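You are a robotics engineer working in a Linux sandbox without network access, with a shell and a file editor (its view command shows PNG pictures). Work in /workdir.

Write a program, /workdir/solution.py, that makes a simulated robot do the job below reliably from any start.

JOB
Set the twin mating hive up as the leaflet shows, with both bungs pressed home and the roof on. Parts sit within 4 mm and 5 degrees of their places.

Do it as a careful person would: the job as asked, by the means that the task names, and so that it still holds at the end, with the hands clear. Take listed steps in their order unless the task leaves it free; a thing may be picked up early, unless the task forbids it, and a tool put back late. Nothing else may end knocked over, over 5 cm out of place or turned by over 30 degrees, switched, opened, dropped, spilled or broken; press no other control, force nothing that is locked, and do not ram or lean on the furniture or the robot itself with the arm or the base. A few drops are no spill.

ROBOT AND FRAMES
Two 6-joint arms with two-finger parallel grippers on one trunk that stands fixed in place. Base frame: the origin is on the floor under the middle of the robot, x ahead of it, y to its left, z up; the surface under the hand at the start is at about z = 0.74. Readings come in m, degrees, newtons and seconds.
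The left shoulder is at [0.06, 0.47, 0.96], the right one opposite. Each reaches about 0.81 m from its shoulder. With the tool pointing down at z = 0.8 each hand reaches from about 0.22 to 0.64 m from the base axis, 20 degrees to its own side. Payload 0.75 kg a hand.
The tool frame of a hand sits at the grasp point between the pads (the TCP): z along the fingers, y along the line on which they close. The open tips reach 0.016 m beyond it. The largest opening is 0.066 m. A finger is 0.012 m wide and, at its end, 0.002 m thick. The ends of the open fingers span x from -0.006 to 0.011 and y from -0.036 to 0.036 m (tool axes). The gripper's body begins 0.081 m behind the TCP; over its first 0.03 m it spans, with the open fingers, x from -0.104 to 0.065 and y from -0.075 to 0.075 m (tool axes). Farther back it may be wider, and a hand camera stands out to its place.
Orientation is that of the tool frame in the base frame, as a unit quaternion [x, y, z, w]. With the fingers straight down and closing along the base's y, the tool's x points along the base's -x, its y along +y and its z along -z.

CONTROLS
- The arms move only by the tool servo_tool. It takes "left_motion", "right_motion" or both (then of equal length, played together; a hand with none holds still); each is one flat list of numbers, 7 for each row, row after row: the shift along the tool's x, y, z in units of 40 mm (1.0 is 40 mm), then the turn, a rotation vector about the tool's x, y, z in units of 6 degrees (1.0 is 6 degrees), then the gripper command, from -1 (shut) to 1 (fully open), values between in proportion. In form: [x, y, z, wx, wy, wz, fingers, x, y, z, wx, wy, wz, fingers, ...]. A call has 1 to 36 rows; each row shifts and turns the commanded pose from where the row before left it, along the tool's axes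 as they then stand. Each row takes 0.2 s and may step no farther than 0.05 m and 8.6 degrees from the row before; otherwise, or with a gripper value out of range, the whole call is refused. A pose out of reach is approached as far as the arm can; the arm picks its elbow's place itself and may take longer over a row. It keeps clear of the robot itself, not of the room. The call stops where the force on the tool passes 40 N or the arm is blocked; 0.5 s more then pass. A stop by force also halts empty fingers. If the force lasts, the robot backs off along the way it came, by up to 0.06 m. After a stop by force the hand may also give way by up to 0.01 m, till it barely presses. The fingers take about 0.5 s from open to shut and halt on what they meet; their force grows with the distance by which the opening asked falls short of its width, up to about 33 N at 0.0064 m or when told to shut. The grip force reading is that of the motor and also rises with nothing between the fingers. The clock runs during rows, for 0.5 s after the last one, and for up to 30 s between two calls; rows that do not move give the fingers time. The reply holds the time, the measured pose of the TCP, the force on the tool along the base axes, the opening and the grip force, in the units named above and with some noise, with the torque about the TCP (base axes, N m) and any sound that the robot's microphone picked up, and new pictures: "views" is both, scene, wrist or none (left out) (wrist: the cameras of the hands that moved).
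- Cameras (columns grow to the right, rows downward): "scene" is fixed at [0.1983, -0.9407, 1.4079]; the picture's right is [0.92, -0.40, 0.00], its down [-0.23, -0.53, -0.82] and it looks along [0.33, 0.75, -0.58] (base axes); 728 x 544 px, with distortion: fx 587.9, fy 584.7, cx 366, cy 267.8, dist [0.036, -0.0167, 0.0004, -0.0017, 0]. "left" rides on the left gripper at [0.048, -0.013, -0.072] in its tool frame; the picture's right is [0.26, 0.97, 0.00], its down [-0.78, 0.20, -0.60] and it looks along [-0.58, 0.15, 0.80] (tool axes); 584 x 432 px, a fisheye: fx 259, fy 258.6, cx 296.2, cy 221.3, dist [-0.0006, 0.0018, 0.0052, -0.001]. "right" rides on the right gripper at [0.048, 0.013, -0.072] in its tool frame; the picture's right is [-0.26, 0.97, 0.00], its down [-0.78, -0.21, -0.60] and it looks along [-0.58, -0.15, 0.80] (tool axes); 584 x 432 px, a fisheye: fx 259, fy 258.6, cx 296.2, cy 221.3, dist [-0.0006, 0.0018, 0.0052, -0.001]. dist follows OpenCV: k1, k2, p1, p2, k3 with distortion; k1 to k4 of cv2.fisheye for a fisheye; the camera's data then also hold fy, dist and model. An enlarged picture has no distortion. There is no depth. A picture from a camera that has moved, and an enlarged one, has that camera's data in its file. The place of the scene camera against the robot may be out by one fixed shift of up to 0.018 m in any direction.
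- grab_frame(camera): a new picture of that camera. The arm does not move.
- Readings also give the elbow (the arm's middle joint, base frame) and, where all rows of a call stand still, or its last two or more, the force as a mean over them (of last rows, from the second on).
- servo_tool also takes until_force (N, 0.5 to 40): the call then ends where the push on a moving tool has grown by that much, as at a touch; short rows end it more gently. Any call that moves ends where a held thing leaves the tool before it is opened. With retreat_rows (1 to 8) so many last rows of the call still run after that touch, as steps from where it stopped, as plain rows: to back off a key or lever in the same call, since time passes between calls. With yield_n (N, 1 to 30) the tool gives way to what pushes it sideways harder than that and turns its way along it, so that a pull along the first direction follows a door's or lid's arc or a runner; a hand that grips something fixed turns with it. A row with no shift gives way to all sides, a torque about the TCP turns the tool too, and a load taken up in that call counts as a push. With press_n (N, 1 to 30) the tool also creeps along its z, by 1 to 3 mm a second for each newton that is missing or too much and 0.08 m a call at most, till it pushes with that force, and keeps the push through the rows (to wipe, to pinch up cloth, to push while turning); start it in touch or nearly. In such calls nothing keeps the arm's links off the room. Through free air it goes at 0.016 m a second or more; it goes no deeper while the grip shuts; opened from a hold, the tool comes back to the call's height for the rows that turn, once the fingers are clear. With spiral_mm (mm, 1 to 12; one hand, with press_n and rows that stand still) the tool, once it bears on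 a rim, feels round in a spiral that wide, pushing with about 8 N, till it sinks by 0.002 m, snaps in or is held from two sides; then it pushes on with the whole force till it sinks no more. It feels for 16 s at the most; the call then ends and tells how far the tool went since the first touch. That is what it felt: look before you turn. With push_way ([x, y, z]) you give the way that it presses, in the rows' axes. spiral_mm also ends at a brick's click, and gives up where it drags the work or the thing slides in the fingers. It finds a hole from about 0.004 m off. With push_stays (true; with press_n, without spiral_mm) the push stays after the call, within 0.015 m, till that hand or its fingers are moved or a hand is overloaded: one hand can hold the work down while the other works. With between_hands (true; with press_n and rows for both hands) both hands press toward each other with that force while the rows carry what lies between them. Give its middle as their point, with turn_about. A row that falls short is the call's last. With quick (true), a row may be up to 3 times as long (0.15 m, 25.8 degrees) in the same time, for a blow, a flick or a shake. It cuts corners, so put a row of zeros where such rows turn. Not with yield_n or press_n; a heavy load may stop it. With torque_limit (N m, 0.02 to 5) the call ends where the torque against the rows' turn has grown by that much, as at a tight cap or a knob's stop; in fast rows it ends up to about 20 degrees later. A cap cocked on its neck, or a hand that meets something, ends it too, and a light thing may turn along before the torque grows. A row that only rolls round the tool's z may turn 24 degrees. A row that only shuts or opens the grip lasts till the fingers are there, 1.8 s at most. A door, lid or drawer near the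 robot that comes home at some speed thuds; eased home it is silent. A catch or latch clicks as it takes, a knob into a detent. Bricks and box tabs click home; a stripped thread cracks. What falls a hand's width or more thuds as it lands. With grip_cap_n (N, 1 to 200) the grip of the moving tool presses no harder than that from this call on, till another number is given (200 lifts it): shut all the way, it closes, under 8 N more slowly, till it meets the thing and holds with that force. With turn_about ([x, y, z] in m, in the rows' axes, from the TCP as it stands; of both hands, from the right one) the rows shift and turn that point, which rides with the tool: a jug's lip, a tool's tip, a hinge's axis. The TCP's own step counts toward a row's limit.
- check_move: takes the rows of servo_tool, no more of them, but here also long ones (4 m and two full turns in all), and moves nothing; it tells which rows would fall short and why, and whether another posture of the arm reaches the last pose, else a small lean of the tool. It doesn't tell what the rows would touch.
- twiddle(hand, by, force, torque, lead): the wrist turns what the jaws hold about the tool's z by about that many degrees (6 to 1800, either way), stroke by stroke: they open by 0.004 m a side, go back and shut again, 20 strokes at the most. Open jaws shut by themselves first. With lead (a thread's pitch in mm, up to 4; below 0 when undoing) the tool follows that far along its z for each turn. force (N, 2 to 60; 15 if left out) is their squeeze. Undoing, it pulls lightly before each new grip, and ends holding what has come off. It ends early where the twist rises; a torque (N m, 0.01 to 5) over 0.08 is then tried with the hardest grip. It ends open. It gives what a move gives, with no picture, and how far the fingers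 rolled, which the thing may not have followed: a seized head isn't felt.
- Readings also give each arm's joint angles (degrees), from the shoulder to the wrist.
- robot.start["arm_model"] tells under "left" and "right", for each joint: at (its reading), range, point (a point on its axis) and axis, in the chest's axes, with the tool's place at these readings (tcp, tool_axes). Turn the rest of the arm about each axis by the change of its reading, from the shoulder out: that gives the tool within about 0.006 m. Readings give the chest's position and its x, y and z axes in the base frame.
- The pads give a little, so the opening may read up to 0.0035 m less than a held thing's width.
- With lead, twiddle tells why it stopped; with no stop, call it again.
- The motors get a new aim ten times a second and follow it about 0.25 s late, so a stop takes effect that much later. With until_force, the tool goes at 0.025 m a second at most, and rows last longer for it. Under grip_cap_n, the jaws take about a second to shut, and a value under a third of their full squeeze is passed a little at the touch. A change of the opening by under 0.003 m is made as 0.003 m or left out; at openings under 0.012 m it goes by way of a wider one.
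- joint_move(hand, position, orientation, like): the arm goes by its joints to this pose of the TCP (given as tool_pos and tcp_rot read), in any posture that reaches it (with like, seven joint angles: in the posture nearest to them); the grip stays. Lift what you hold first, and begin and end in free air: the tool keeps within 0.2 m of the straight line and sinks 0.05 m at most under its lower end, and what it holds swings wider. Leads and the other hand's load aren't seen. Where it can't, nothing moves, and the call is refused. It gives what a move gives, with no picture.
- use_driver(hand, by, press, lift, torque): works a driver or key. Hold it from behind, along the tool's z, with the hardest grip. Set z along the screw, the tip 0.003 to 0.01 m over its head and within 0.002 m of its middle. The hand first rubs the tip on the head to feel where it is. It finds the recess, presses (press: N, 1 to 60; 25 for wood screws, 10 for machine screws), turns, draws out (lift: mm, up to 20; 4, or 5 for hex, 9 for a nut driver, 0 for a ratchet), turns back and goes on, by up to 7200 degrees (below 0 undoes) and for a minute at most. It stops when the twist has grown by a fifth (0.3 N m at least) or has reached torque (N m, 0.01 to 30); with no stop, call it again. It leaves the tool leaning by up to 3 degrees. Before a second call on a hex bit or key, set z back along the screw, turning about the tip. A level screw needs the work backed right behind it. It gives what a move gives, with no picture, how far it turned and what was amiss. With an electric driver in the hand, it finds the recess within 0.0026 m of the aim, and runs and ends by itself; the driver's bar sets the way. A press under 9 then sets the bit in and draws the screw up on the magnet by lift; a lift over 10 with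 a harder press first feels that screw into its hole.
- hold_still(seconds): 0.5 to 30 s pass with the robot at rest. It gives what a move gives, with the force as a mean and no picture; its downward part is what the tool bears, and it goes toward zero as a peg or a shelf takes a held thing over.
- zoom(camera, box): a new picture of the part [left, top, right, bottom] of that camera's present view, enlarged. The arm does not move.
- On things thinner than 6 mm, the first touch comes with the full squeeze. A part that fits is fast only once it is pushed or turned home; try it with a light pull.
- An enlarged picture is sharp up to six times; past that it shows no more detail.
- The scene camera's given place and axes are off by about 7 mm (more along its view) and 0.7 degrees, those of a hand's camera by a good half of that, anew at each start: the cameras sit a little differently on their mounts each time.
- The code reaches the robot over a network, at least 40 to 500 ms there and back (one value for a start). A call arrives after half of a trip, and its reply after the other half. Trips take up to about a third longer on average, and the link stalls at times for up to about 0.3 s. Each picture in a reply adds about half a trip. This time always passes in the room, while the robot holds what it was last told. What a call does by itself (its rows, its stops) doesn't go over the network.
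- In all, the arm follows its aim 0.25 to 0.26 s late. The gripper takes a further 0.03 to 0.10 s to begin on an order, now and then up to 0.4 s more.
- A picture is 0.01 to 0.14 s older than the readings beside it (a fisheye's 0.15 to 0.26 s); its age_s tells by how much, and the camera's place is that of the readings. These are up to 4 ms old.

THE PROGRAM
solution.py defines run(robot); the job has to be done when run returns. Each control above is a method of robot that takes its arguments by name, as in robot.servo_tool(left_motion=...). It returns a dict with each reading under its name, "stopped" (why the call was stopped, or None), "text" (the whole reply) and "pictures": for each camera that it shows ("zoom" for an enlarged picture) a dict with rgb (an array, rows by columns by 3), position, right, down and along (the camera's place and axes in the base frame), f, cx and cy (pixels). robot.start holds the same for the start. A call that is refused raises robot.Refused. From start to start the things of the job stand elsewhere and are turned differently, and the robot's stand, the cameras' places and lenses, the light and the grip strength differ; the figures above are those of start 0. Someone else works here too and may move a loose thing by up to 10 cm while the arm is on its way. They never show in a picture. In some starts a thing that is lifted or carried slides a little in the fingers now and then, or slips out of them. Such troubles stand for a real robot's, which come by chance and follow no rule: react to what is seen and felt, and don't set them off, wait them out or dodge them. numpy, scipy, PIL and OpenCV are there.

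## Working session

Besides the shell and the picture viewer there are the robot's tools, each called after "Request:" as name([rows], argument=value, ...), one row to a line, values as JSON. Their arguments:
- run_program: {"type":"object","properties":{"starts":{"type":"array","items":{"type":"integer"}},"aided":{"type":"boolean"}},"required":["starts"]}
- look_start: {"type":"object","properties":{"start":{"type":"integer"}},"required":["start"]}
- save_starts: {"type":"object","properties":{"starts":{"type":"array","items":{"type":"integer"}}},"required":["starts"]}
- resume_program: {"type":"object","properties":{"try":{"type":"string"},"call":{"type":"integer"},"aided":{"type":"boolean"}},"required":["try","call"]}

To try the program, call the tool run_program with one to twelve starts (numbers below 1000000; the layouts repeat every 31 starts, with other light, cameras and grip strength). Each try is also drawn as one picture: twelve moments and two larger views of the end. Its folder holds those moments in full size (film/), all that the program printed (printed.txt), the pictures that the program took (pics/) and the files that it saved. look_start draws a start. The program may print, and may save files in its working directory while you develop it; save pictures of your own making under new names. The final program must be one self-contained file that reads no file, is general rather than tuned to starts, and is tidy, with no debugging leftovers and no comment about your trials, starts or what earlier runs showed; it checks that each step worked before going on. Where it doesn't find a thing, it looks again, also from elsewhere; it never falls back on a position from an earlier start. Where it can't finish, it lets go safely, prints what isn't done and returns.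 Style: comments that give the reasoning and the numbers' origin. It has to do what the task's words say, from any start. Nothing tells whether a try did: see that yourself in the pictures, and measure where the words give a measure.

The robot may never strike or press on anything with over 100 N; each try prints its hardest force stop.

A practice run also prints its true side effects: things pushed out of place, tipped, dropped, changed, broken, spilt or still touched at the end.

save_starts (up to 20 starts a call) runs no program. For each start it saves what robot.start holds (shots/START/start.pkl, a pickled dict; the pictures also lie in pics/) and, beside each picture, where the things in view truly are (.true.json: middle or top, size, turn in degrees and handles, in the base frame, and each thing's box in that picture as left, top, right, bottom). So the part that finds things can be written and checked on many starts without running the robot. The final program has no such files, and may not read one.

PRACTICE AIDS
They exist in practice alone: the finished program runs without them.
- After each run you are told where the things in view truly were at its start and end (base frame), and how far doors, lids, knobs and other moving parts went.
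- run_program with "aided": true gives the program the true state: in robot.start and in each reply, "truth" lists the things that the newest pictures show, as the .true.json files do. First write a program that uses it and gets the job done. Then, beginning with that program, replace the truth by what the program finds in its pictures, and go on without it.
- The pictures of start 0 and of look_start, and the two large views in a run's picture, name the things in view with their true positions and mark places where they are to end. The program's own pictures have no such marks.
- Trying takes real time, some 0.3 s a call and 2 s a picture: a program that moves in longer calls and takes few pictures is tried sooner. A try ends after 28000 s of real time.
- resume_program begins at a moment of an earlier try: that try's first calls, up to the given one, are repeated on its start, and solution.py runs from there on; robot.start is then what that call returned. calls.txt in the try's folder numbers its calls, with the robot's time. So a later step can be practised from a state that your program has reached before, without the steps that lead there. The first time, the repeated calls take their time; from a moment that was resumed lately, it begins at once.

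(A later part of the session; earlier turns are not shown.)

```bash
cd /workdir && cat src/85_fitting.py src/90_job.py
```

```text
# ---------------------------------------------------------------------------------------------
# Setting the parts into the hive.
# ---------------------------------------------------------------------------------------------

# Each part has a narrows on its way down: the height over its seat at which it would first touch,
# the height by which it is through, the level of the edge that has to enter, and how exactly that
# is lined up (mm).
NARROWS = {"divider": (105, 92, 0, 0.8), "feeder": (13, 8, 73, 1), "frame": (13, 8, 83, 1), "slide": (32, 3, 0, 0.8),
           "cover": (4.5, 2, 0, 1), "bung": (6, 3.2, 0, 0.8), "roof": (17, 3, 0, 1.2)}
SETTING_ROOM = 0.009    # plans leave room for the fingers to open this much, about twice what they need
PRESSES = 3             # how often a bung is pressed without a snap


def sweep(offset, radius):
    """Shifts that lead to a place and twice round it."""
    angles = np.linspace(0, 4 * np.pi, 17)[1:, None] if radius else np.zeros((3, 1))
    circle = np.c_[np.cos(angles), np.sin(angles), 0 * angles] * radius * np.minimum(angles / np.pi, 1)
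    return np.vstack([np.outer([1 / 3, 2 / 3, 1], offset), offset + circle, offset])


class Fitter(Handler):
    def __init__(self, robot):
        super().__init__(robot)
        self.regrasps, self.presses, self.snapped = collections.Counter(), collections.Counter(), set()

    # ---- choosing ----

    def setting_costs(self, hand, kind, tools, openings, names, loose=(), leeway=0.0):
        """For each hold the cost of its best free seat, and that seat."""
        # Any turn of a bung is as good as another: its holds cover them all, a single hold needs them all.
        turns = likenesses(kind)[:1 if kind == "bung" and len(tools) > 1 else None]
        seats = [Seat(base, local @ turned) for base, local in self.free_seats(kind) for turned in turns]
        costs = np.array([self.rate(hand, shift(z=DROP[kind]) @ self.seat_pose(seat) @ tools, openings, HOVER[kind], names, loose, leeway)
                          for seat in seats])
        return costs.min(0), [seats[index] for index in costs.argmin(0)]

    def values(self, kind, loose=()):
        """For each hand and hold: what it still costs to get a part into a seat; and the best such setting."""
        grips, values, settings = self.grips[kind], {}, []
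        names = [name for name in self.around() if kind_of(name) != kind or name in self.seated]
        tools, openings = grips.tools[grips.fit], grips.widths[grips.fit] + SETTING_ROOM
        for hand in HANDS:
            values[hand] = np.full(len(grips.tools), np.inf)
            costs, seats = self.setting_costs(hand, kind, tools, openings, names, loose)
            values[hand][grips.fit], best = costs, np.argmin(costs)
            settings.append((costs[best], self.seat_pose(seats[best]) @ tools[best], openings[best]))
        if kind == "bung":
            values = {hand: np.resize(value.reshape(len(likenesses(kind)), -1).min(0), len(value)) for hand, value in values.items()}
        for _ in range(2):
            values = {hand: np.minimum(values[hand], (grips.passing_costs + values[OTHER_HAND[hand]] + grips.costs).min(1))
                      for hand in HANDS}
        return values, min(settings, key=lambda setting: setting[0])

    def regrasp_costs(self, name, tools, values):
        """What it costs to go on from some holds by putting a part down on the bench first."""
        grips, costs = self.grips[kind_of(name)], np.full(len(tools), np.inf)
        for tilt in RESTS.get(kind_of(name), ()):
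            M = lying(self.nodes[name].shape, turn(0, tilt * DEG))
            onward = min((value + grips.costs)[grips.off_bench(M)].min() for value in values.values())
            costs = np.minimum(costs, onward + np.maximum(-clearance(M @ tools, grips.probes, []), 0) / (3 * MM))
        # The bench may have no spot that helps, so this way is trusted less each time.
        return costs + REGRASP + 6 * self.regrasps[name]

    def fetch(self, kind):
        """Takes a part of a kind, or something that is in its way; False if no hand can reach its seats."""
        values, (cost, *_) = self.values(kind)
        if not np.isfinite(cost):
            cost, tool, opening = self.values(kind, self.loose())[1]
            blockers = self.in_the_way(tool, opening, self.loose())
            if not np.isfinite(cost) or not blockers:
                return False
            self.pick_up_any(blockers)
            return True
        names, plans = [name for name in self.unseated() if kind_of(name) == kind], []
        # One that lies amiss in the hive comes first.
        amiss = [name for name in names if ground_gap(self.footprint(name), self.footprint("hive")) < -0.01]
        for name in amiss or names:
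            regrasps = self.regrasp_costs(name, self.grips[kind].tools, values)
            plans.append(self.plan_taking(name, {hand: np.minimum(values[hand], regrasps) for hand in HANDS}, self.loose(name)))
        self.pick_up(min(plans, key=lambda plan: plan.cost))
        return True

    def deliver(self, hand):
        """Sets a held part in its seat, or else brings it into a better hold."""
        arm = self.arms[hand]
        kind, held = kind_of(arm.load), inverse(self.nodes[arm.load].local)
        # A hold never comes out quite as planned, so it is judged more mildly than plans are.
        (cost,), (seat,) = self.setting_costs(hand, kind, held[None], arm.width + 3 * MM, self.around(), leeway=3 * DEG)
        cost += 9 * arm.attempts
        if cost > 8:
            values = self.values(kind)[0]
            passing, (regrasp,) = self.passing_costs(hand, values), self.regrasp_costs(arm.load, held[None], values)
            if passing.min() < min(cost - 3, regrasp):
                return self.pass_on(hand, passing)
            if regrasp < cost or not np.isfinite(cost):
                self.regrasps[arm.load] += 1
                return self.put_down(hand, values)
        arm.attempts += 1
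        self.set_in(hand, arm.load, seat)

    # ---- setting ----

    def off_seat(self, name, seat, M=None):
        """How far a part's middle lies off a seat, and its turn; a bung may be turned any way about its axis."""
        M, centre = inverse(self.pose(seat.base)) @ (self.pose(name) if M is None else M), self.nodes[name].shape.centre
        turned = Rotation.from_matrix(M[:3, :3] @ seat.local[:3, :3].T).as_rotvec()
        return apply(M, centre) - apply(seat.local, centre), turned * [1, 1, kind_of(name) != "bung"]

    def watch(self, hand, name, seat, scene=False):
        """Looks at a held part and its seat together; through the scene camera too where the part hides its seat."""
        bases = sorted({"hive", seat.base}, reverse=True)
        if not self.inspect(hand, name, *bases)["hive"]:
            self.miss_none({"hive": self.look("scene", [*bases, name], self.corners(name, "hive"))["hive"]})
        elif scene:
            self.look("scene", [*bases, name], self.corners(name))

    def aim(self, name, seat, height):
        M = shift(z=height) @ self.seat_pose(seat)
        if kind_of(name) == "slide":
            # A slide is lined up a little off the wall.  It then leans its lower edge on the wall,
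            # which leads it into the 4 mm slot, and it comes upright as it goes in.
            lean, nearer = (np.interp(height / MM, (12, 28, 36, 41), values) for values in ((0, 5, 5, 5), (0, 2, 2, -2.5)))
            M = M @ pose(turn(0, lean * DEG), nearer * MM * Y_AXIS)
        return M @ inverse(self.nodes[name].local)

    def line_up(self, hand, name, seat, height, point, within):
        """Moves and looks in turn until a look finds nothing more to correct."""
        for attempt in range(4):
            self.settle(hand, self.aim(name, seat, height), within, point=point)
            self.watch(hand, name, seat, scene=not attempt)
            if self.settle(hand, self.aim(name, seat, height), 1.4 * within, point=point, tries=0, height=7 * MM):
                return

    def lower(self, hand, name, seat, touch, through, point):
        """Lowers a part through a narrows in short steps.  If it catches, it is pushed lightly, drawn to its place and swayed."""
        def height():
            return self.miss(hand, self.aim(name, seat, 0), point)[0][2]

        self.glide(hand, self.aim(name, seat, min(touch + 4 * MM, height() - 2 * MM)), CREEP, point)
        self.glide(hand, self.aim(name, seat, max(touch - 4 * MM, 0)), CREEP, point)
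        self.anchor(hand)
        stalls = 0
        for _ in range(10):
            before = height()
            if before < through or stalls == 3:
                break
            if before < touch - 2.5 * MM and not stalls:
                self.glide(hand, self.aim(name, seat, max(through - 3.5 * MM, before - 9 * MM)), CREEP, point, afresh=True)
            else:
                # Under the push the hand follows sideways by only about three quarters.
                off = self.miss(hand, self.aim(name, seat, before), point)[0] * [1, 1, 0]
                self.press(hand, 2, sway=sweep(-1.3 * off, (0, 2, 3.5)[stalls] * MM))
            stalls = 0 if height() < before - 1.2 * MM else stalls + 1
        return height() < through

    def set_in(self, hand, name, seat):
        kind, self.heard = kind_of(name), ""
        self.rest(OTHER_HAND[hand])
        self.travel(hand, self.aim(name, seat, HOVER[kind]))
        self.watch(hand, name, seat)
        touch, through, level, within = np.array(NARROWS[kind]) * MM
        if DROP[kind]:
            # Up to its lugs a hanging part has 8 mm of room all round.
            self.settle(hand, self.aim(name, seat, HOVER[kind]), 3 * MM, height=0.015)
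        for _ in range(3):
            point = apply(self.nodes[name].local, level * UP)
            self.line_up(hand, name, seat, touch + LINE_UP, point, within)
            sunk = self.lower(hand, name, seat, touch, through, point)
            # The hand also sinks where the part turns between the fingers instead of going in.
            self.watch(hand, name, seat, scene=True)
            off, turned = self.off_seat(name, seat)
            if np.linalg.norm(turned) > 10 * DEG:
                raise Trouble(f"the {name} has turned in the fingers")
            if off[2] + 0.6 * np.linalg.norm(turned[:2]) * self.nodes[name].shape.radius < through + (3 if sunk else 1) * MM:
                break
        else:
            raise Trouble(f"the {name} does not go in")
        if kind == "divider":
            for height in (0.06, 0.03, 0.008):
                self.glide(hand, self.aim(name, seat, height), CREEP, afresh=True)
            self.press(hand, 4, rows=8)
        self.presses[name] = 0
        self.snapped.discard(name)
        self.assume_seated(name, seat)
        self.let_go(hand, seat.base)
        self.note_snap(name)

    def note_snap(self, name):
        if "snap" in self.heard:
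            self.snapped.add(name)

    def press_home(self, name):
        """Pushes on the middle of a bung with shut fingers, as upright as either arm can hold them."""
        tools = leaning(self.rng, 3000) @ pose(p=-FINGERTIP)
        tools[:, :3, 3] += apply(self.pose(name), self.nodes[name].shape.high * UP)
        costs = {hand: self.rate(hand, tools, 0, 0.03, self.around(name)) + 25 * (1 + tools[:, 2, 2])
                 + 0.3 * gap(self.pose(hand), tools)[1] for hand in HANDS}
        hand, self.heard = min(HANDS, key=lambda hand: costs[hand].min()), ""
        if np.isinf(costs[hand].min()):
            raise Trouble(f"no hand can press the {name}")
        self.touch_down(hand, name, inverse(self.pose(name)) @ tools[np.argmin(costs[hand])])
        self.presses[name] += 1
        self.unchecked.append(name)
        try:
            self.bear_down(hand, 30)        # the firmest push that such a fit may need
        finally:
            self.note_snap(name)
        self.nudge(hand, 0.03 * UP)
        self.set_opening(hand, 0.05)

    # ---- checking ----

    def fits(self, name, seat, M=None):
        """The job allows 4 mm and 5 degrees; the rest is left for the error of seeing."""
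        off, turned = self.off_seat(name, seat, M)
        return np.linalg.norm(off) < 3.6 * MM and abs(off[2]) < 3 * MM and np.linalg.norm(turned) < 4 * DEG

    def vote(self, picture, name, seat):
        """1 if a picture shows a part in its seat, -1 if it shows it elsewhere or not at all, 0 if it cannot tell."""
        self.add(name, seat.base, seat.local, SEATED_PLAY, self.nodes[name].shape)
        there = self.match(picture, name)
        if there.count < 25:
            return 0
        # What hangs in the hive does not roll; only its shaded sides would seem to say so.
        play = spread(3, [0.3, 3, 3]) if kind_of(name) in ("divider", "feeder", "frame") else FREE_PLAY
        other = max((self.match(picture, name, scale * play) for scale in (1, 4)),
                    key=lambda match: match.score if match.count > 0.6 * there.count else -np.inf)
        best = other if other.count > 0.6 * there.count and other.score > there.score + 0.4 else there
        if best.support < SURE:
            return -int(there.count > 60)
        return (1 if best.support > 0.6 else 0) if self.fits(name, seat, best.view @ best.seen) else -1

    def check_seat(self, name):
        """Looks whether a part sits right; where the first pictures do not agree that it does, a close view decides."""
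        seat, left, pictures, votes = self.seated[name], self.nodes[name].local, [], []

        def consult(camera):
            pictures.append(self.shoot(camera, self.corners(name) if camera == "scene" else None))
            self.track(pictures[-1], "hive")
            if seat.base != "hive":
                self.track(pictures[-1], seat.base)
            votes.append(self.vote(pictures[-1], name, seat))

        for camera in (*(hand for hand in HANDS if not self.at_rest(hand)), "scene"):
            consult(camera)
        if min(votes) < 0 or not any(votes):
            self.miss_none(self.look("scene", ["hive"], self.corners("hive")))
            hand = self.close_up(name)
            if hand:
                consult(hand)
                votes[-1] *= 1.5
        good = sum(votes) >= 0
        self.add(name, seat.base, *((seat.local, SEATED_PLAY) if good else (left, FREE_PLAY)), self.nodes[name].shape)
        self.nodes[name].play = SEATED_PLAY if good else FREE_PLAY
        seen = [self.track(picture, name) for picture, vote in zip(pictures, votes) if vote > 0 or not good]
        self.unseat(name)
        if good:
            self.seated[name] = seat
        else:
            self.miss_none({name: any(seen)})
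            raise Trouble(f"the {name} does not sit right")

    def audit(self, kinds):
        """Looks again at parts that were set before; any that seems amiss is then checked."""
        picture = self.shoot("scene", self.corners("hive"))
        self.miss_none({"hive": self.track(picture, "hive")})
        self.unchecked += [name for name, seat in self.seated.items() if kind_of(name) in kinds
                           and (self.track(picture, name) is False or not self.fits(name, seat))]


# ---------------------------------------------------------------------------------------------
# The job.  Each step is chosen afresh from what is believed, so after any trouble the program
# only has to get its hands clear and its belief right again.
# ---------------------------------------------------------------------------------------------

PATIENCE = 40           # steps without a part more in its seat
# Before these parts hide them, and at the end, the parts that may have shifted since are looked at again.
AUDITS = {"cover": ("feeder", "frame"), "roof": ("cover", "bung"), None: ("slide", "roof")}


class Builder(Siter):
    def __init__(self, robot):
        super().__init__(robot)
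        self.sited, self.audits = False, dict(AUDITS)
        # A plan that finds no choice at all ends in one of the last two.
        self.mishaps = Trouble, robot.Refused, ValueError, LookupError

    def next_kind(self):
        return next((kind for kind in SEATS if self.free_seats(kind)), None)

    def needed(self):
        return [name for name in self.missing if name not in (*ROUGH, "slide stand")]

    def step(self):
        """Does the next thing that is to be done; False once there is none."""
        holder, needed = next((hand for hand in HANDS if self.arms[hand].load), None), self.needed()
        unpressed = [name for name in self.seated
                     if kind_of(name) == "bung" and name not in self.snapped and self.presses[name] < PRESSES]
        if needed and not (holder and "hive" in self.things):
            self.seek(needed)
            if self.needed():
                raise Trouble(f"the {self.needed()[0]} is nowhere to be seen")
        elif holder and self.sited and kind_of(self.arms[holder].load) == self.next_kind():
            self.deliver(holder)
        elif holder:
            self.put_down(holder)
        elif self.unchecked:
            self.check_seat(self.unchecked[0])
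        elif unpressed:
            self.press_home(unpressed[0])
        elif self.next_kind() in self.audits:
            for hand in HANDS:
                self.rest(hand)
            self.audit(self.audits.pop(self.next_kind()))
        elif self.next_kind():
            self.keep_clear = []
            self.review([name for name in self.unseated() if name not in FIXTURES])
            if not self.needed():
                self.sited = self.fetch(self.next_kind()) if self.sited else not self.move_hive()
        else:
            return False
        return True

    def refit(self, hand):
        """Finds a thing again that has turned or slid between the fingers."""
        name = self.arms[hand].load
        node, picture, about = self.nodes[name], self.shoot(hand), pose(p=PINCH)
        held, guesses = node.local, []
        for angle in sorted(np.arange(-100, 101, 20) * DEG, key=abs):
            node.local = about @ pose(turn(1, angle)) @ inverse(about) @ held
            match = self.match(picture, name, 6 * node.play)
            if match.count >= 25 and match.support > SURE:
                guesses.append((match.score - 0.2 * abs(angle), match))
        node.local = held
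        if guesses:
            match = max(guesses, key=lambda guess: guess[0])[1]
            node.local = self.nodes[f"{hand} camera"].local @ match.seen
            self.loosen(name, 4 * node.play)
            self.absorb(name, match)
        return bool(guesses)

    def recover(self):
        """Gets the hands clear of everything, and finds out what they still hold."""
        self.note(self.robot.hold_still(seconds=0.6))
        for hand, arm in sorted(self.arms.items(), key=lambda item: item[1].load is not None):
            with contextlib.suppress(*self.mishaps):
                if arm.load and not self.holds(hand):
                    name, arm.load = arm.load, None
                    self.attach(name, None)
                    self.lose(name)
                if arm.load == "hive":
                    self.let_go(hand)
                elif arm.load:
                    known = self.look(hand, [arm.load])[arm.load] is not False or self.refit(hand)
                    self.nudge(hand, UP * (self.lift_for(arm.load) if "hive" in self.things else RIM * MM))
                    if not known:
                        self.put_down_blind(hand)
                elif not self.at_rest(hand):
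                    self.withdraw(hand, max(arm.opening + 0.01, FULL_OPENING * (arm.fingers + 1) / 2))

    def work(self):
        """Goes on step by step until the job is done or stops getting on; returns what was last amiss."""
        best, idle, amiss = 0, 0, None
        while idle < PATIENCE:
            try:
                if not self.step():
                    return None
            except self.mishaps as trouble:
                amiss, idle = str(trouble), idle + 2
                self.recover()
            best, idle = max(best, len(self.seated)), 0 if len(self.seated) > best else idle + 1
        return amiss or "the work did not get on"

    def finish(self):
        """Leaves nothing in the hands and the hands clear."""
        for hand, arm in self.arms.items():
            with contextlib.suppress(*self.mishaps):
                if arm.load:
                    self.put_down(hand)
            # Failing that, the thing is set down on whatever is under it.
            with contextlib.suppress(*self.mishaps):
                if arm.load:
                    for _ in range(4):
                        self.press(hand, 2, rows=30)
                    self.let_go(hand)
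            with contextlib.suppress(*self.mishaps):
                self.rest(hand)


def run(robot):
    builder = Builder(robot)
    builder.survey()
    amiss = builder.work()
    builder.finish()
    if amiss:
        left = [kind for kind, seats in SEATS.items() if sum(kind_of(name) == kind for name in builder.seated) < len(seats)]
        print(f"Not done: {amiss}.  Still to be set: {', '.join(left) or 'nothing'}.")
    for name in builder.seated:
        if kind_of(name) == "bung" and name not in builder.snapped:
            print(f"Not sure: {name} was not heard to snap home.")
```

```bash
cd /workdir && cat dev/hooks.py dev/hl dev/ed.py dev/run_full.py dev/run_resume.py; ls runs | tail -20
```

```text
"""dev: recording robot and replay"""
import pickle,time,numpy as np,cv2,os
class Recorder:
    def __init__(s,robot):
        s._r=robot;s.Refused=robot.Refused;s.start=robot.start;s.n=0;s.f=open('calls.pkl','wb');s.last=robot.start;s.truth=robot.start.get('truth')
        s._dump(('start',{},robot.start))
    def _dump(s,rec):
        m,k,r=rec;r=dict(r)
        if r.get('pictures'):r['pictures']={c:{**p,'rgb':cv2.imencode('.png',p['rgb'],[cv2.IMWRITE_PNG_COMPRESSION,1])[1]} for c,p in r['pictures'].items()}
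        pickle.dump((m,k,r),s.f);s.f.flush()
    def __getattr__(s,m):
        def call(**k):
            r=getattr(s._r,m)(**k);s.n+=1;s._dump((m,k,r));s.last=r
            for key in r:
                if not(key in("stopped","text","t","truth","pictures") or key.startswith(("stops so","stopped in")) or key.startswith(('left','right','chest')) or 'times;' in key) or 'out of reach' in key:log(f'  NOTE #{s.n} {key}: {r[key]}')
            if r.get('stopped'):log(f'  STOP #{s.n}',r['stopped'])
            if r.get('truth'):s.truth=r['truth']
            return r
        return call
def records(run):
    f=open(f'/workdir/runs/{run}/calls.pkl','rb');out=[]
    while True:
        try:out.append(pickle.load(f))
        except (EOFError,pickle.UnpicklingError):return out
def decode(r):
    r=dict(r)
    if r.get('pictures'):r['pictures']={c:{**p,'rgb':cv2.imdecode(p['rgb'],1)} for c,p in r['pictures'].items()}
    return r
class End(BaseException):pass
class Replay:
    class Refused(Exception):pass
    def __init__(s,run,stop=None):
        s.recs=records(run);s.start=s.last=decode(s.recs[0][2]);s.n=0;s.stop=stop;s.truth=s.start.get('truth')
    def __getattr__(s,m):
        def call(**k):
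            if s.n+1>=len(s.recs) or s.n==s.stop:raise End('end')
            name,kk,r=s.recs[s.n+1]
            if name!=m or kk.get('camera')!=k.get('camera'):raise End(f'diverged at {s.n+1}: {name} vs {m}')
            s.n+=1;s.last=decode(r)
            if r.get('truth'):s.truth=r['truth']
            return s.last
        return call

# ---- logging
import sol
LOG=[None];T0=time.time()
def log(*a):
    if LOG[0] is None:LOG[0]=open('log.txt','w')
    print(*a,file=LOG[0],flush=True)
def f1(v,n=1):return '('+' '.join(f'%.{n}f'%x for x in np.ravel(v))+')'
def show(M):
    r=sol.Rotation.from_matrix(M[:3,:3]).as_euler('ZYX',degrees=True);return f1(M[:3,3]*1000)+f1(r)
def wrap_method(cls,name,after):
    f=getattr(cls,name)
    def g(self,*a,**k):
        r=f(self,*a,**k);after(self,r,*a,**k);return r
    setattr(cls,name,g)
def truth_error(w,name):
    """believed minus true centre (mm) and yaw"""
    NM={'hive':'twin mating hive','divider':'divider','frame':'mini frame','feeder':'mini feeder','cover':'inner cover','roof':'mating hive roof','slide':'queen guard slide','bung':'cork bung'}
    k=sol.kind_of(name);T=[t for t in getattr(w.robot,'truth',None) or [] if t['name']==NM.get(k)]
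    if not T:return ''
    M=w.pose(name);c=sol.apply(M,w.shapes[k].centre);t=min(T,key=lambda t:np.linalg.norm(c-t['centre']))
    y=np.degrees(sol.yaw_of(M))-t['yaw'];y=(y+180)%360-180 if k in('hive','slide') else (y+90)%180-90
    return 'err'+f1((c-t['centre'])*1000,0)+('' if k=='bung' else ' yaw%.0f'%y)+' tilt%.0f/%d'%(np.degrees(np.arccos(min(1,M[2,2]))),t['tilt'])
def install():
    def found(s,r,kind,*a,**k):log(f'   find #{s.world.robot.n} {s.picture.camera} f{s.picture.f:.0f} {kind}:',*['[s%.2f f%.2f m%.2f n%d %s]'%(m.support,m.filled,m.merit,m.count,f1(m.found[:2,3]*1000,0)) for m in r[:3]])
    wrap_method(sol.Search,'find',found)
    def entered(s,r,name,*a):log(f' enter {name}',show(s.pose(name)),truth_error(s,name))
    wrap_method(sol.Looker,'enter',entered)
    def matched(s,r,pic,name,extra=0):s.__dict__.setdefault('_m',[]).append(r);s._m=s._m[-3:]
    wrap_method(sol.World,'match',matched)
    f=sol.Looker.track
    def track(s,pic,name):
        s._m=[];cam=pic.camera+' camera';A=s.relative(name,cam)[0];r=f(s,pic,name)
        if s._m[0].count>=25:
            d=sol.difference(A,s.relative(name,cam)[0])
            log(f'   track #{s.robot.n} {pic.camera} {name} {r}',*['s%.2f/%.2f n%d'%(m.support,m.score,m.count) for m in s._m],'d',f1(d[:3]*1000),f1(np.degrees(d[3:])))
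        return r
    sol.Looker.track=track

# ---- step logging and checkpoints
def trace_call(cls,name,before=None,after=None):
    f=getattr(cls,name)
    def g(s,*a,**k):
        if before:log(before(s,*a,**k))
        r=f(s,*a,**k)
        if after:log(after(s,r,*a,**k))
        return r
    setattr(cls,name,g)
def seat_off(w,name):
    k=sol.kind_of(name)
    if k not in sol.SEATS or 'hive' not in w.things or name not in w.things:return ''
    seats=[sol.Seat('hive',S@L) for S in sol.SEATS[k] for L in sol.likenesses(k)[:2]] if k!='bung' else [sol.Seat(n,sol.shift(z=.004)) for n in w.seated if 'cover' in n]
    if not seats:return ''
    o,b=min(((w.off_seat(name,S),S.base) for S in seats),key=lambda o:np.linalg.norm(o[0][0][:2])+.05*np.linalg.norm(o[0][1]))
    sd=np.sqrt(np.diag(w.doubt(name,b)))
    return 'off'+f1(o[0]*1000)+f1(np.degrees(o[1]))+' sd'+f1(sd[:3]*1000)+f1(np.degrees(sd[3:]))
def true_off(w,name):
    NM={'divider':'divider','frame':'mini frame','feeder':'mini feeder','cover':'inner cover','roof':'mating hive roof','slide':'queen guard slide','bung':'cork bung'}
    k=sol.kind_of(name);tr=getattr(w.robot,'truth',None) or [];hv=[t for t in tr if t['name']=='twin mating hive'];T=[t for t in tr if t['name']==NM[k]]
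    if not hv or not T:return ''
    hv=hv[0];Rz=sol.turn(2,np.radians(hv['yaw']));o=np.array(hv['centre'])+Rz@[0,.010,0];o[2]=.74
    d,t=min((((np.array(t['centre'])-o)@Rz-sol.apply(S,w.shapes[k].centre),t) for t in T for S in sol.SEATS[k]),key=lambda e:np.linalg.norm(e[0]))
    return f1(d*1000,0)+'t%d'%t['tilt']
def checkpoint(w,tag):
    r=w.robot;w.robot=None;keep={k:w.__dict__.pop(k) for k in('shapes','robot_shapes','grips','_m','_pic') if k in w.__dict__}
    sh={n:x.shape for n,x in w.nodes.items()};ids={id(v):('s',k) for k,v in keep['shapes'].items()}|{id(v):('r',k) for k,v in keep['robot_shapes'].items()}
    for x in w.nodes.values():x.shape=ids.get(id(x.shape))
    os.makedirs('cp',exist_ok=True);pickle.dump(w,open(f'cp/{r.n+r.base}.pkl','wb'))
    for n,x in w.nodes.items():x.shape=sh[n]
    w.robot=r;w.__dict__.update(keep);log(f'CHECKPOINT {r.n+r.base} {tag}')
def restore(path,robot):
    import __main__
    if not hasattr(__main__,'Refused'):__main__.Refused=Replay.Refused
    w=pickle.load(open(path,'rb'));w.robot=robot;w.shapes=sol.make_shapes();w.robot_shapes=sol.make_robot_shapes()
    w.grips={k:sol.Grips(k,w.shapes[k],w.robot_shapes) for k in sol.PINCHES}
    for x in w.nodes.values():
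        if x.shape:x.shape=(w.shapes if x.shape[0]=='s' else w.robot_shapes)[x.shape[1]]
    return w
Recorder.base=0;Replay.base=0
def install2():
    M=sol.Mover;H=sol.Handler;F=sol.Fitter
    def tl(s,h):
        a=s.arms[h];return 'q'+f1(np.degrees(a.angles),0)+' F'+f1(a.force,0)+' w%.1f'%(a.opening*1000)
    def ms(s,h,tool,point=sol.PINCH):
        o,a=s.miss(h,tool,point);return 'miss'+f1(o*1000)+' %.1f'%np.degrees(a)
    trace_call(M,'travel',after=lambda s,r,h,tool,*a,**k:f'  travel #{s.robot.n} {h} '+ms(s,h,tool)+' '+tl(s,h))
    trace_call(M,'glide',after=lambda s,r,h,tool,pace=0,point=sol.PINCH,*a,**k:f'    glide #{s.robot.n} '+ms(s,h,tool,point)+' F'+f1(s.arms[h].force,0))
    trace_call(H,'reach_for',before=lambda s,h,n,g,wd:f'REACH #{s.robot.n} {h} {n} pinch'+f1(sol.apply(g,sol.PINCH)*1000,0)+' w%.0f'%(wd*1000)+' tilt%.0f'%np.degrees(np.arccos(-(s.pose(n)@g)[2,2]))+' '+truth_error(s,n))
    trace_call(H,'grip',after=lambda s,r,h,n,g:f' GRIP #{s.robot.n} {n} '+tl(s,h))
    trace_call(H,'let_go',before=lambda s,h,*a,**k:f' LETGO #{s.robot.n} '+tl(s,h))
    trace_call(F,'watch',after=lambda s,r,h,n,*a,**k:f'  watch #{s.robot.n} {n} '+seat_off(s,n)[:40]+' TRUE '+true_off(s,n))
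    trace_call(M,'press',before=lambda s,h,*a,**k:s.__dict__.__setitem__('_p',s.pose(h)) or f'    press{a} sway{"sway" in k}',after=lambda s,r,h,*a,**k:f'      #{s.robot.n} moved'+f1((s.pose(h)-s._p)[:3,3]*1000)+' F'+f1(s.arms[h].force,0)+(' '+seat_off(s,s.arms[h].load)[:40] if s.arms[h].load else ''))
    trace_call(F,'check_seat',after=lambda s,r,n,*a:f' CHECK #{s.robot.n} {n} '+seat_off(s,n)+' TRUE '+true_off(s,n))
    trace_call(F,'check_seat',before=lambda s,n,*a:f'  (before check '+seat_off(s,n)[:40])
    trace_call(F,'vote',after=lambda s,r,p,n,seat:f'   vote #{s.robot.n} {p.camera} {n} {r} '+' '.join('s%.2f/%.2f n%d'%(m.support,m.score,m.count) for m in s._m))
    trace_call(F,'audit',after=lambda s,r,k:f'AUDIT #{s.robot.n} {k} {s.unchecked}')
    trace_call(M,'nudge',before=lambda s,h,o:f'   nudge {h} '+f1(o*1000,0))
    trace_call(sol.Seeker,'close_up',after=lambda s,r,n:f'CLOSEUP #{s.robot.n} {n} {r}')
    trace_call(F,'set_in',before=lambda s,h,n,seat:f'SET {h} {n} '+f1(seat.local[:3,3]*1000,0)+' t=%.0f'%s.robot.last.get('t',0))
    trace_call(H,'put_down',before=lambda s,h,*a:f'PUTDOWN {h} {s.arms[h].load}')
    trace_call(H,'draw_out',before=lambda s,n:f'DRAWOUT {n}')
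    trace_call(H,'touch_down',before=lambda s,h,n,t:f' TOUCH {h} {n} tilt%.0f'%np.degrees(np.arccos(-(s.pose(n)@t)[2,2]))+f1(sol.apply(t,sol.FINGERTIP)*1000))
    trace_call(sol.Looker,'lose',before=lambda s,n,**k:f' LOSE #{s.robot.n} {n} '+truth_error(s,n))
    trace_call(sol.Seeker,'seek',before=lambda s,w,*a:f'SEEK {w}')
    trace_call(sol.Siter,'plan_site',after=lambda s,r:f'SITE {len(r[0])} from '+show(r[0][0])+' to '+show(r[0][-1])+f' {r[1]}')
    trace_call(sol.Siter,'haul',before=lambda s,h,p:f'HAUL {h} {len(p)}',after=lambda s,r,h,p:' hauled '+show(s.pose('hive'))+truth_error(s,'hive'))
    trace_call(sol.Builder,'refit',after=lambda s,r,h:f' REFIT {r}')
    trace_call(H,'put_down_blind',before=lambda s,h:f'BLIND {h}')
    f=sol.Builder.step
    def step(s):
        checkpoint(s,'step  real %.0f cpu %.0f'%(time.time()-T0,time.process_time()))
        try:return f(s)
        except (sol.Trouble,s.robot.Refused) as e:log(f'TROUBLE #{s.robot.n} {e}');raise
        except Exception:
            import traceback;log('CRASH',traceback.format_exc());raise
    sol.Builder.step=step
    trace_call(H,'pass_on',before=lambda s,h,*a:f'PASS from {h}')
    trace_call(sol.Looker,'weigh_front',after=lambda s,r,p:f'   front {s.front_odds:.0f} '+truth_error(s,'hive'))
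VIEWF=[None]
def install3():
    def dump(s,pic):
        if VIEWF[0] is None:VIEWF[0]=open('views.pkl','wb')
        pickle.dump(dict(n=s.robot.n,cam=pic.camera,V=s.pose(pic.camera+' camera'),things={n:s.pose(n) for n in s.things},hands={h:(s.pose(h),a.opening) for h,a in s.arms.items()}),VIEWF[0]);VIEWF[0].flush()
    def shot(s,r,*a,**k):s._pic=r
    wrap_method(sol.World,'shoot',shot)
    wrap_method(sol.Looker,'look',lambda s,r,*a,**k:dump(s,s.__dict__.pop('_pic')))
    wrap_method(sol.Fitter,'vote',lambda s,r,*a,**k:dump(s,s.__dict__.pop('_pic')));wrap_method(sol.Fitter,'audit',lambda s,r,*a,**k:dump(s,s.__dict__.pop('_pic')))
    wrap_method(sol.Looker,'discover',lambda s,r,*a,**k:s.__dict__.pop('_pic',None))
def views(run):
    f=open(f'/workdir/runs/{run}/views.pkl','rb');R=records(run);out={}
    while True:
        try:v=pickle.load(f)
        except (EOFError,pickle.UnpicklingError):return out
        v['rec']=R[v['n']][2];out[v['n']]=v
#!/usr/bin/env python
"""hl RUN [from-call]: one-line story"""
import sys,re
out=[];n0=int(sys.argv[2]) if len(sys.argv)>2 else 0;n=0
for l in open(f'/workdir/runs/{sys.argv[1]}/log.txt'):
    w=l.split();m=re.search(r'#(\d+)',l)
    if m:n=int(m[1])
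    if not w or n<n0:continue
    sh=lambda s:s.replace('right','R').replace('left','L').replace('the ','')
    if w[0]=='REACH':out.append(f"{w[1]}{w[2][0].upper()}:{''.join(w[3:[i for i,x in enumerate(w) if x.startswith('pinch')][0]])}")
    elif w[0]=='SET':out.append('set')
    elif w[0]=='CHECK':out.append('OK.')
    elif w[0] in('PASS','PUTDOWN','DRAWOUT','SEEK','BLIND','HAUL','TOUCH'):out.append(w[0].lower())
    elif w[0]=='REFIT':out.append('refit'+w[1][0])
    elif w[0]=='press(2,)' and 'swayTrue' in l:out.append('~')
    elif w[0]=='TROUBLE':out.append('['+sh(' '.join(w[1:]))[:75].replace('stopped: stopped in row','row').replace(' hand)',')')+']')
    elif w[0]=='NOTE' and 'heard' in l:out.append('<'+' '.join(w[3:])+'>')
    elif w[0] in('CRASH','END'):out.append(l.strip())
print(sys.argv[1],' '.join(out))
def sub(f,a,b):
    f='/workdir/src/'+f if '/' not in f else f
    s=open(f).read();assert s.count(a)==1,(f,s.count(a),a);open(f,'w').write(s.replace(a,b))
def between(f,a,b,new):
    f='/workdir/src/'+f if '/' not in f else f
    s=open(f).read();i=s.index(a);j=s.index(b,i+1) if b else len(s);open(f,'w').write(s[:i]+new+s[j:])
import os;os.environ['OMP_NUM_THREADS']='1'
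import sys;sys.path.insert(0,'/workdir/dev')
from sol import *
from hooks import *
import sol,resource
def run(robot):
    install();install2();install3();sol.run(Recorder(robot));log('END real %.0f cpu %.0f MEM'%(time.time()-T0,time.process_time()),resource.getrusage(0).ru_maxrss/1e3)
import os;os.environ['OMP_NUM_THREADS']='1'
import sys;sys.path.insert(0,'/workdir/dev')
from sol import *
from hooks import *
import sol,json
def run(robot):
    R,N,steps=json.load(open('/workdir/dev/resume.json'))
    install();install2();install3();Recorder.base=N
    w=restore(f'/workdir/runs/{R}/cp/{N}.pkl',Recorder(robot))
    w.__dict__.setdefault('misses',collections.Counter())
    f=sol.Builder.step;left=[steps]
    def step(s):
        left[0]-=1
        return left[0]>=0 and f(s)
    sol.Builder.step=step
    log('AMISS',w.work());log('END')
024_start2
025_start12
025_start13
025_start16
025_start2
026_start12
026_start2
026_start3
026_start5
026_start7
026_start9
027_start7
028_start7
029_start7
030_start32
030_start34
030_start36
030_start39
030_start41
030_start49
```

```bash
cd /workdir && for s in 39 36 41 32; do dev/hl 030_start$s; echo; done; cat src/70_motion.py
```

```text
030_start39 #31R:cover2 putdown #51L:cover1 putdown #72L:hive haul #107L:divider [#114 L hand missed divider] seek #123R:divider [#129 divider is not where it was] seek #138L:divider [#146 L hand missed divider] seek #155L:divider [#158 divider is not where it was] seek #167L:feeder1 putdown #187L:divider [#191 L arm row 5 (L): force on tool passed its lim] #196L:divider [#198 L arm row 6 (L): force on tool passed its lim] #203L:divider [#205 L arm row 8 (L): force on tool passed its lim] #210L:divider [#213 cover 1 is not where it was] seek #230L:divider [#232 L arm row 22 (L): force on tool passed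 its li] END real 780 cpu 171 MEM 361.304

030_start36 #34L:cover1 putdown #59R:cover2 putdown #80L:hive haul #111L:divider set ~ OK. #147L:feeder2 set OK. #176L:feeder1 set ~ OK. #202L:frame1 set OK. #229L:frame2 set ~ OK. #255L:frame3 set OK. #279L:frame4 set OK. #305R:slide2 pass #317L:slide2 set OK. drawout touch ~ #366R:slide1 [#374 R hand missed slide 1] seek drawout touch ~ drawout touch ~ #412R:slide1 [#421 R hand missed slide 1] seek drawout touch ~ #445R:slide1 pass #457L:slide1 pass #472R:slide1 set ~ ~ ~ OK. #521R:cover2 set OK. #551L:cover1 set OK. #584R:bung2 set OK. touch <snap> OK. #645R:bung1 set OK. touch <snap> OK. #700R:roof set ~ OK. END real 2485 cpu 239 MEM 356.852

030_start41 #32L:cover2 putdown #53L:cover1 putdown #75L:hive haul #107L:divider set ~ OK. #139L:feeder1 set OK. #169L:feeder2 set OK. #200L:frame3 set OK. #231L:frame4 set ~ OK. #256L:frame1 set OK. #285L:frame2 set ~ ~ OK. #315R:slide1 pass #326L:slide1 set ~ OK. #365R:slide2 pass #376L:slide2 set OK. OK. #416L:cover2 set OK. #441L:cover1 [#446 cover 1 is not where it was] seek drawout touch ~ #468L:cover1 set OK. #499R:bung2 set ~ OK. touch <snap> OK. #551L:bung1 set OK. touch <snap> OK. #603R:roof set OK. END real 2043 cpu 206 MEM 547.356

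030_start32 seek #47R:cover1 putdown #67L:cover2 [#71 bung 2 is not where it was] seek #106L:cover2 [#110 cover 2 is not where it was] seek #120R:cover2 [#128 R arm row 6 (R): held thing L tool; commanded] seek #137R:cover2 putdown #157R:hive haul #190L:divider [#200 divider is not where it was] refitT set [#206 divider is not where it was] set [#221 divider is not where it was] set OK. #244L:feeder1 set ~ OK. #272L:feeder2 set [#282 L arm row 5 (L): held thing L tool; commanded] seek #291L:feeder2 [#294 frame 3 is not where it was] seek #303L:feeder2 pass #316R:feeder2 set OK. #347L:frame1 set OK. #373L:frame2 set OK. #400L:frame3 set [#416 frame 3 is not where it was] refitT set ~ OK. #442L:frame4 set [#462 frame 4 is not where it was] refitT set OK. #486R:slide1 pass #497L:slide1 set OK. #536R:slide2 pass #547L:slide2 set OK. #591R:cover1 set OK. #615R:cover2 set OK. #639R:bung1 set OK. touch <snap> OK. #686R:bung2 set OK. touch <snap> OK. #735R:roof set OK. END real 2654 cpu 306 MEM 417.744



# ---------------------------------------------------------------------------------------------
# Moving.  The joints stick: each one follows only once its command has crossed a band of friction.
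# The program keeps count of where in that band each command stands and crosses it when a joint
# has to turn round; what is left it takes out by the readings.
# ---------------------------------------------------------------------------------------------

SAG = np.radians([0, 2.1, 1, 2, 0.4, 0])                        # reading less command in the band's middle, per metre of lever
SMALLEST_STEP = np.radians([0.03, 0.06, 0.08, 0.3, 0.3, 0.3])     # the wrist's joints move in jerks of this size
FAST, SLOW, CREEP = 0.03, 0.012, 0.004                          # metres in one row of 0.2 s
DRAWN_IN = np.radians([0, -20, 110, 0, 70, 0])
STIFFNESS = np.array([43, 265, 227, 10, 37, 10])                # N m per radian, from pushing with the fingertips
STAND_OFF = 0.015       # a long move ends up to a centimetre off its aim, so it ends this far from all things


def take_up(slack, before, after):
    """Where the commands stand in their bands after the joints have moved."""
    # Half of each band, a little under its measure; the shoulder's grows with its load.
    band = np.radians([0.1, 0.28 + 0.92 * wrist_reach(after), 0.22, 0.1, 0.12, 0.1])
    return np.clip(slack + 2 * band * (after - before) / SMALLEST_STEP, -band, band)


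class Trouble(Exception):
    """A step did not go as planned."""


class Mover(Looker):
    def __init__(self, robot):
        super().__init__(robot)
        for arm in self.arms.values():
            arm.slack, arm.fingers, arm.load = np.zeros(6), 1.0, None
            self.anchor(arm.hand)
            arm.resting = self.resting_posture(arm.hand)

    # ---- room for the hands ----

    def hand_probes(self, opening):
        return hand_probes(self.robot_shapes, opening)

    def load_probes(self, name, held):
        points = apply(held, self.nodes[name].shape.probes)
        return np.c_[points, np.zeros(len(points))]

    def around(self, *without):
        """The things that no hand holds."""
        return [name for name in self.things if name not in (*without, *(arm.load for arm in self.arms.values()))]

    def solids(self, names):
        return [(self.nodes[name].shape, self.pose(name)) for name in names] + [(self.robot_shapes["mount"], np.eye(4))]

    def hand_bodies(self, tool, opening):
        parts = self.robot_shapes
        return ([(parts[side], tool @ shift(y=side * opening / 2)) for side in (-1, 1)]
                + [(parts["palm"], tool), (parts["camera"], tool)])

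    def arm_bodies(self, hand):
        arm = self.arms[hand]
        found = self.hand_bodies(self.pose(hand), arm.opening) + [(self.robot_shapes["forearm"], links(arm.angles, hand)[3])]
        return found + ([(self.nodes[arm.load].shape, self.pose(arm.load))] if arm.load else [])

    # ---- single calls ----

    def command_for(self, hand, angles):
        """The commanded angles at which the joints read these ones, in free air."""
        return angles + self.arms[hand].slack - SAG * levers(angles, hand)

    def anchor(self, hand):
        """The robot does not tell its command, and a sum of rows drifts; in free air the readings give it."""
        self.arms[hand].command = forward(self.command_for(hand, self.arms[hand].angles), hand)

    def send(self, hand, commands, fingers=None, **options):
        """Plays commanded poses; two still rows at the end let the arm come to rest before a picture."""
        arm = self.arms[hand]
        commands = np.concatenate([[arm.command], commands, [commands[-1]] * 2])
        steps = difference(commands[:-1], commands[1:]) / np.repeat([40 * MM, 6 * DEG], 3)
        fingers = np.broadcast_to(arm.fingers if fingers is None else fingers, len(steps))
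        rows, arm.fingers = np.c_[steps, fingers], fingers[-1]
        for first in range(0, len(rows), 36):
            part = rows[first:first + 36]
            reply = self.robot.servo_tool(**{f"{hand}_motion": part.ravel().tolist()}, **options)
            self.note(reply)
            arm.command = commands[first + len(part)]
            short = [key for key in reply if "out of reach" in key]
            if reply["stopped"] or short:
                self.anchor(hand)
                raise Trouble(f"the {hand} arm stopped: {reply['stopped'] or reply[short[0]]}")
        return reply

    def play(self, hand, path, pace, afresh=False):
        """Leads the readings along a path of joint angles, starting and ending softly.

        afresh: the command's lead over the readings, as left by pressing on something, is given up.
        """
        arm = self.arms[hand]
        path = np.vstack([arm.angles, path])
        tools = forward(path, hand)
        distances, angles = gap(tools[:-1], tools[1:])
        turning = np.maximum(angles, abs(np.diff(path, axis=0)).max(1)) / (5 * DEG * np.sqrt(pace / FAST))
        rows = np.r_[0, np.cumsum(np.maximum(distances / pace, turning) + 1e-9)]
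        speeds = np.arange(1.0, np.ceil(rows[-1] + min(rows[-1], 2)) + 1)
        speeds = np.minimum(np.minimum(speeds, speeds[::-1]), 3)
        done = np.cumsum(speeds) / speeds.sum()
        wanted = np.stack([np.interp(done * rows[-1], rows, joint) for joint in path.T], 1)
        lead = solve(arm.command, hand) - self.command_for(hand, arm.angles)
        commands, before = [], arm.angles
        for share, angles in zip(done, wanted):
            arm.slack = take_up(arm.slack, before, angles)
            commands.append(self.command_for(hand, angles) + (1 - afresh * share) * lead)
            before = angles
        self.send(hand, forward(np.array(commands), hand))

    def set_opening(self, hand, opening):
        self.send(hand, [self.arms[hand].command], np.clip(2 * opening / FULL_OPENING - 1, -1, 1))

    # ---- short, exact moves ----

    def glide(self, hand, tool, pace=SLOW, point=PINCH, afresh=False):
        """Takes the hand to a true pose, with a point of it going straight."""
        arm = self.arms[hand]
        goal = self.reading_for(hand, tool)
        change = solve(goal, hand) - arm.angles
        if (change + arm.angles < LOWEST - 8 * DEG).any() or (change + arm.angles > HIGHEST + 8 * DEG).any():
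            raise Trouble(f"the {hand} arm cannot reach that far")
        # Wrist joints with less than a jerk to go stay put; the big joints bring the point to its place.
        change[3:][abs(change[3:]) < SMALLEST_STEP[3:]] = 0
        about = pose(p=point)
        for _ in range(2):
            angles = arm.angles + change
            slope = adjoint(inverse(about))[:3] @ jacobian(angles, hand)[:, :3]
            change[:3] += np.linalg.solve(slope, difference(forward(angles, hand) @ about, goal @ about)[:3])
        goal = forward(arm.angles + change, hand)
        count = 2 + int(gap(arm.read, goal)[0] / 0.02 + gap(arm.read, goal)[1] / (10 * DEG))
        path = solve(blend(arm.read @ about, goal @ about, np.linspace(0, 1, count)[1:]) @ inverse(about), hand)
        self.play(hand, path, pace, afresh)

    def miss(self, hand, tool, point=PINCH):
        """How far a point of the hand lies off its place, in the base's axes, and the hand's turn off its own."""
        now = self.pose(hand)
        return apply(now, point) - apply(tool, point), gap(now, tool)[1]

    def settle(self, hand, tool, within, pace=SLOW, point=PINCH, tries=6, height=5 * MM):
        """Glides to a pose and corrects until the point is within a distance of its place.

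        The shoulder's wide band of friction makes the height coarser than the rest, so a height
        that is near enough is left alone.
        """
        for attempt in range(tries + 1):
            off, angle = self.miss(hand, tool, point)
            if np.linalg.norm(off[:2]) < within and abs(off[2]) < height and angle < 0.6 * DEG + within / 0.25:
                return True
            if attempt < tries:
                self.glide(hand, shift(z=off[2] * (abs(off[2]) < 0.7 * height)) @ tool, pace, point)
        return False

    def nudge(self, hand, offset):
        """Shifts the hand straight.  After a push the first part of the way only takes the push off."""
        goal = pose(p=offset) @ self.pose(hand)
        for _ in range(5):
            self.glide(hand, goal, afresh=True)
            self.anchor(hand)
            if self.miss(hand, goal)[0] @ unit(offset) > -6 * MM:
                return
        raise Trouble(f"the {hand} hand does not come free")

    def press(self, hand, force, rows=6, sway=None, way=-UP):
        """Lets the hand sink until it pushes with a force; sway lists shifts to go through meanwhile."""
        arm = self.arms[hand]
        before, shifts = arm.angles, np.zeros((rows, 3)) if sway is None else sway
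        self.send(hand, pose(p=shifts) @ arm.command, press_n=force, push_way=(way @ arm.read[:3, :3]).tolist())
        arm.slack = take_up(arm.slack, before, arm.angles)
        self.anchor(hand)

    def bear_down(self, hand, force):
        """Pushes straight down with the fingertips.  The soft joints give way sideways, so the command goes askew."""
        arm = self.arms[hand]
        slope = arm.read[:3, :3] @ adjoint(pose(p=-FINGERTIP))[:3] @ jacobian(arm.angles, hand)
        way = unit(slope / STIFFNESS @ slope.T @ -UP)
        # A stop by force only means that the push was firm enough.
        with contextlib.suppress(Trouble):
            self.press(hand, force * -way[2], rows=12, way=way)
        self.nudge(hand, -0.025 * way)

    # ---- long moves ----

    def ways(self, hand, start, end):
        """Joint paths between two postures, the plainest first."""
        count = 4 + int(abs(end - start).max() / (4 * DEG))
        shares = np.linspace(0, 1, count)[:, None]
        straight = start + (end - start) * shares
        # With the arm's own turn taken out, the hand can turn about one axis: a load then stays level.
        first, last = (turn(2, -angles[0]) @ forward(angles, hand)[:3, :3] for angles in (start, end))
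        spin = Rotation.from_matrix(last @ first.T).as_rotvec()
        wrists = links(straight, hand)[4][:, :3, 3]
        for lift in (0, 0.04, 0.08, 0.14):
            raised = wrists + lift * np.minimum(4 * np.minimum(shares, 1 - shares), 1) * UP
            turns = [turn(2, straight[:, 0]) @ Rotation.from_rotvec(shares * vector).as_matrix() @ first
                     for vector in (spin, spin - 2 * np.pi * unit(spin))]
            for R in turns + [forward(straight, hand)[:, :3, :3]]:
                path = solve(pose(R, raised) @ shift(z=HAND_LENGTH), hand)
                if (abs(np.diff(path, axis=0)).max() < 25 * DEG and (path > LOWEST - 8 * DEG).all()
                        and (path < HIGHEST + 8 * DEG).all()):
                    yield path
            if not lift:
                yield straight

    def surroundings(self, hand):
        """The probes of a hand and its load, and all that they have to keep clear of."""
        arm = self.arms[hand]
        probes = self.hand_probes(arm.opening)
        if arm.load:
            probes = np.vstack([probes, self.load_probes(arm.load, self.nodes[arm.load].local)])
        return probes, self.solids(self.around()) + self.arm_bodies(OTHER_HAND[hand])

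    def way_out(self, hand, tool, room):
        """The shortest straight shift that gives a hand at a pose that much room, or the most there is."""
        ways = unit(np.vstack([UP, -tool[:3, 2], COMPASS[::12] + 0.4 * UP]))
        lengths = np.arange(0, 0.1, 0.008)
        offsets = ways[:, None] * lengths[:, None]
        tools = pose(p=offsets) @ tool
        rooms = clearance(tools, *self.surroundings(hand))
        costs = lengths + 8 * np.maximum(room - rooms, 0) + 0.01 * (np.arange(len(ways)) > 1)[:, None]
        # On its way the hand must not get into anything, nor out of reach.
        barred = (rooms < min(rooms[0, 0], 3 * MM) - 1.5 * MM) | np.isinf(strain(solve(tools, hand), 7 * DEG))
        costs[:, 1:][np.cumsum(barred[:, 1:], axis=1) > 0] = np.inf
        return offsets.reshape(-1, 3)[np.argmin(costs)]

    def route(self, hand, start, end):
        """A path that is as clear of everything as its two ends allow, or None."""
        probes, obstacles = self.surroundings(hand)
        error = inverse(self.arms[hand].read) @ self.pose(hand)
        for path in self.ways(hand, start, end):
            tools = forward(path, hand) @ error
            start_off, end_off = (np.linalg.norm(tools[:, :3, 3] - tools[i, :3, 3], axis=1) for i in (0, -1))
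            # Under way, the hand may be a centimetre lower than it is told.
            sinking = np.minimum(np.minimum(start_off, end_off) / 12, 0.01)
            room = np.minimum(*(clearance(pose(p=np.outer(share * sinking, -UP)) @ tools, probes, obstacles) for share in (0, 1)))
            if (room > np.minimum(np.minimum(start_off / 6 + room[0], end_off / 6 + room[-1]) - 3 * MM, 0.018)).all():
                return path
        return None

    def travel(self, hand, tool):
        """Takes the hand, and what it holds, through free air to a little over a true pose."""
        offset = self.way_out(hand, self.pose(hand), 0.6 * STAND_OFF)
        if offset.any():
            self.nudge(hand, offset)
        tool = shift(z=0.007) @ tool
        tool = pose(p=self.way_out(hand, tool, STAND_OFF)) @ tool
        start, end = self.arms[hand].angles, solve(self.reading_for(hand, tool), hand)
        path = self.route(hand, start, end)
        # Otherwise the arm draws in and rises, swings, and reaches out again.
        for height in (0.5, 1.0):
            if path is None:
                drawn = [np.r_[angles[0], angles[1:3] + height * (DRAWN_IN - angles)[1:3], angles[3:]] for angles in (start, end)]
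                legs = [self.route(hand, a, b) for a, b in itertools.pairwise([start, *drawn, end])]
                path = np.vstack(legs) if all(leg is not None for leg in legs) else None
        if path is None:
            raise Trouble(f"the {hand} arm finds no free way")
        self.play(hand, path, FAST, afresh=True)
        self.anchor(hand)

    def resting_posture(self, hand):
        """The arm turned outwards, so that it hides as little of the bench from the scene camera as it can."""
        view, parts = self.pose("scene camera"), self.robot_shapes
        spots = np.stack(np.meshgrid(np.linspace(0.24, 0.8, 20), np.linspace(-0.7, 0.6, 40), TABLE_Z), -1).reshape(-1, 3)
        rays = apply(inverse(view), spots)

        def hidden(angles):
            frames = links(angles, hand)
            bodies = [(parts["upper arm"], frames[1]), (parts["forearm"], frames[3])] + self.hand_bodies(frames[6], FULL_OPENING)
            return np.sum(trace(bodies, view, rays)[1] >= 0) + 3 * abs(angles[0])

        return min((np.radians([-SIDE[hand] * waist, lean, elbow, 0, 60, 0]) for waist in (45, 70, 90, 110, 125)
                    for lean, elbow in ((-20, 110), (15, 90), (-45, 135))), key=hidden)

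    def at_rest(self, hand):
        return abs(self.arms[hand].angles - self.arms[hand].resting).max() < 12 * DEG

    def rest(self, hand):
        if not self.at_rest(hand):
            self.travel(hand, forward(self.arms[hand].resting, hand))
```

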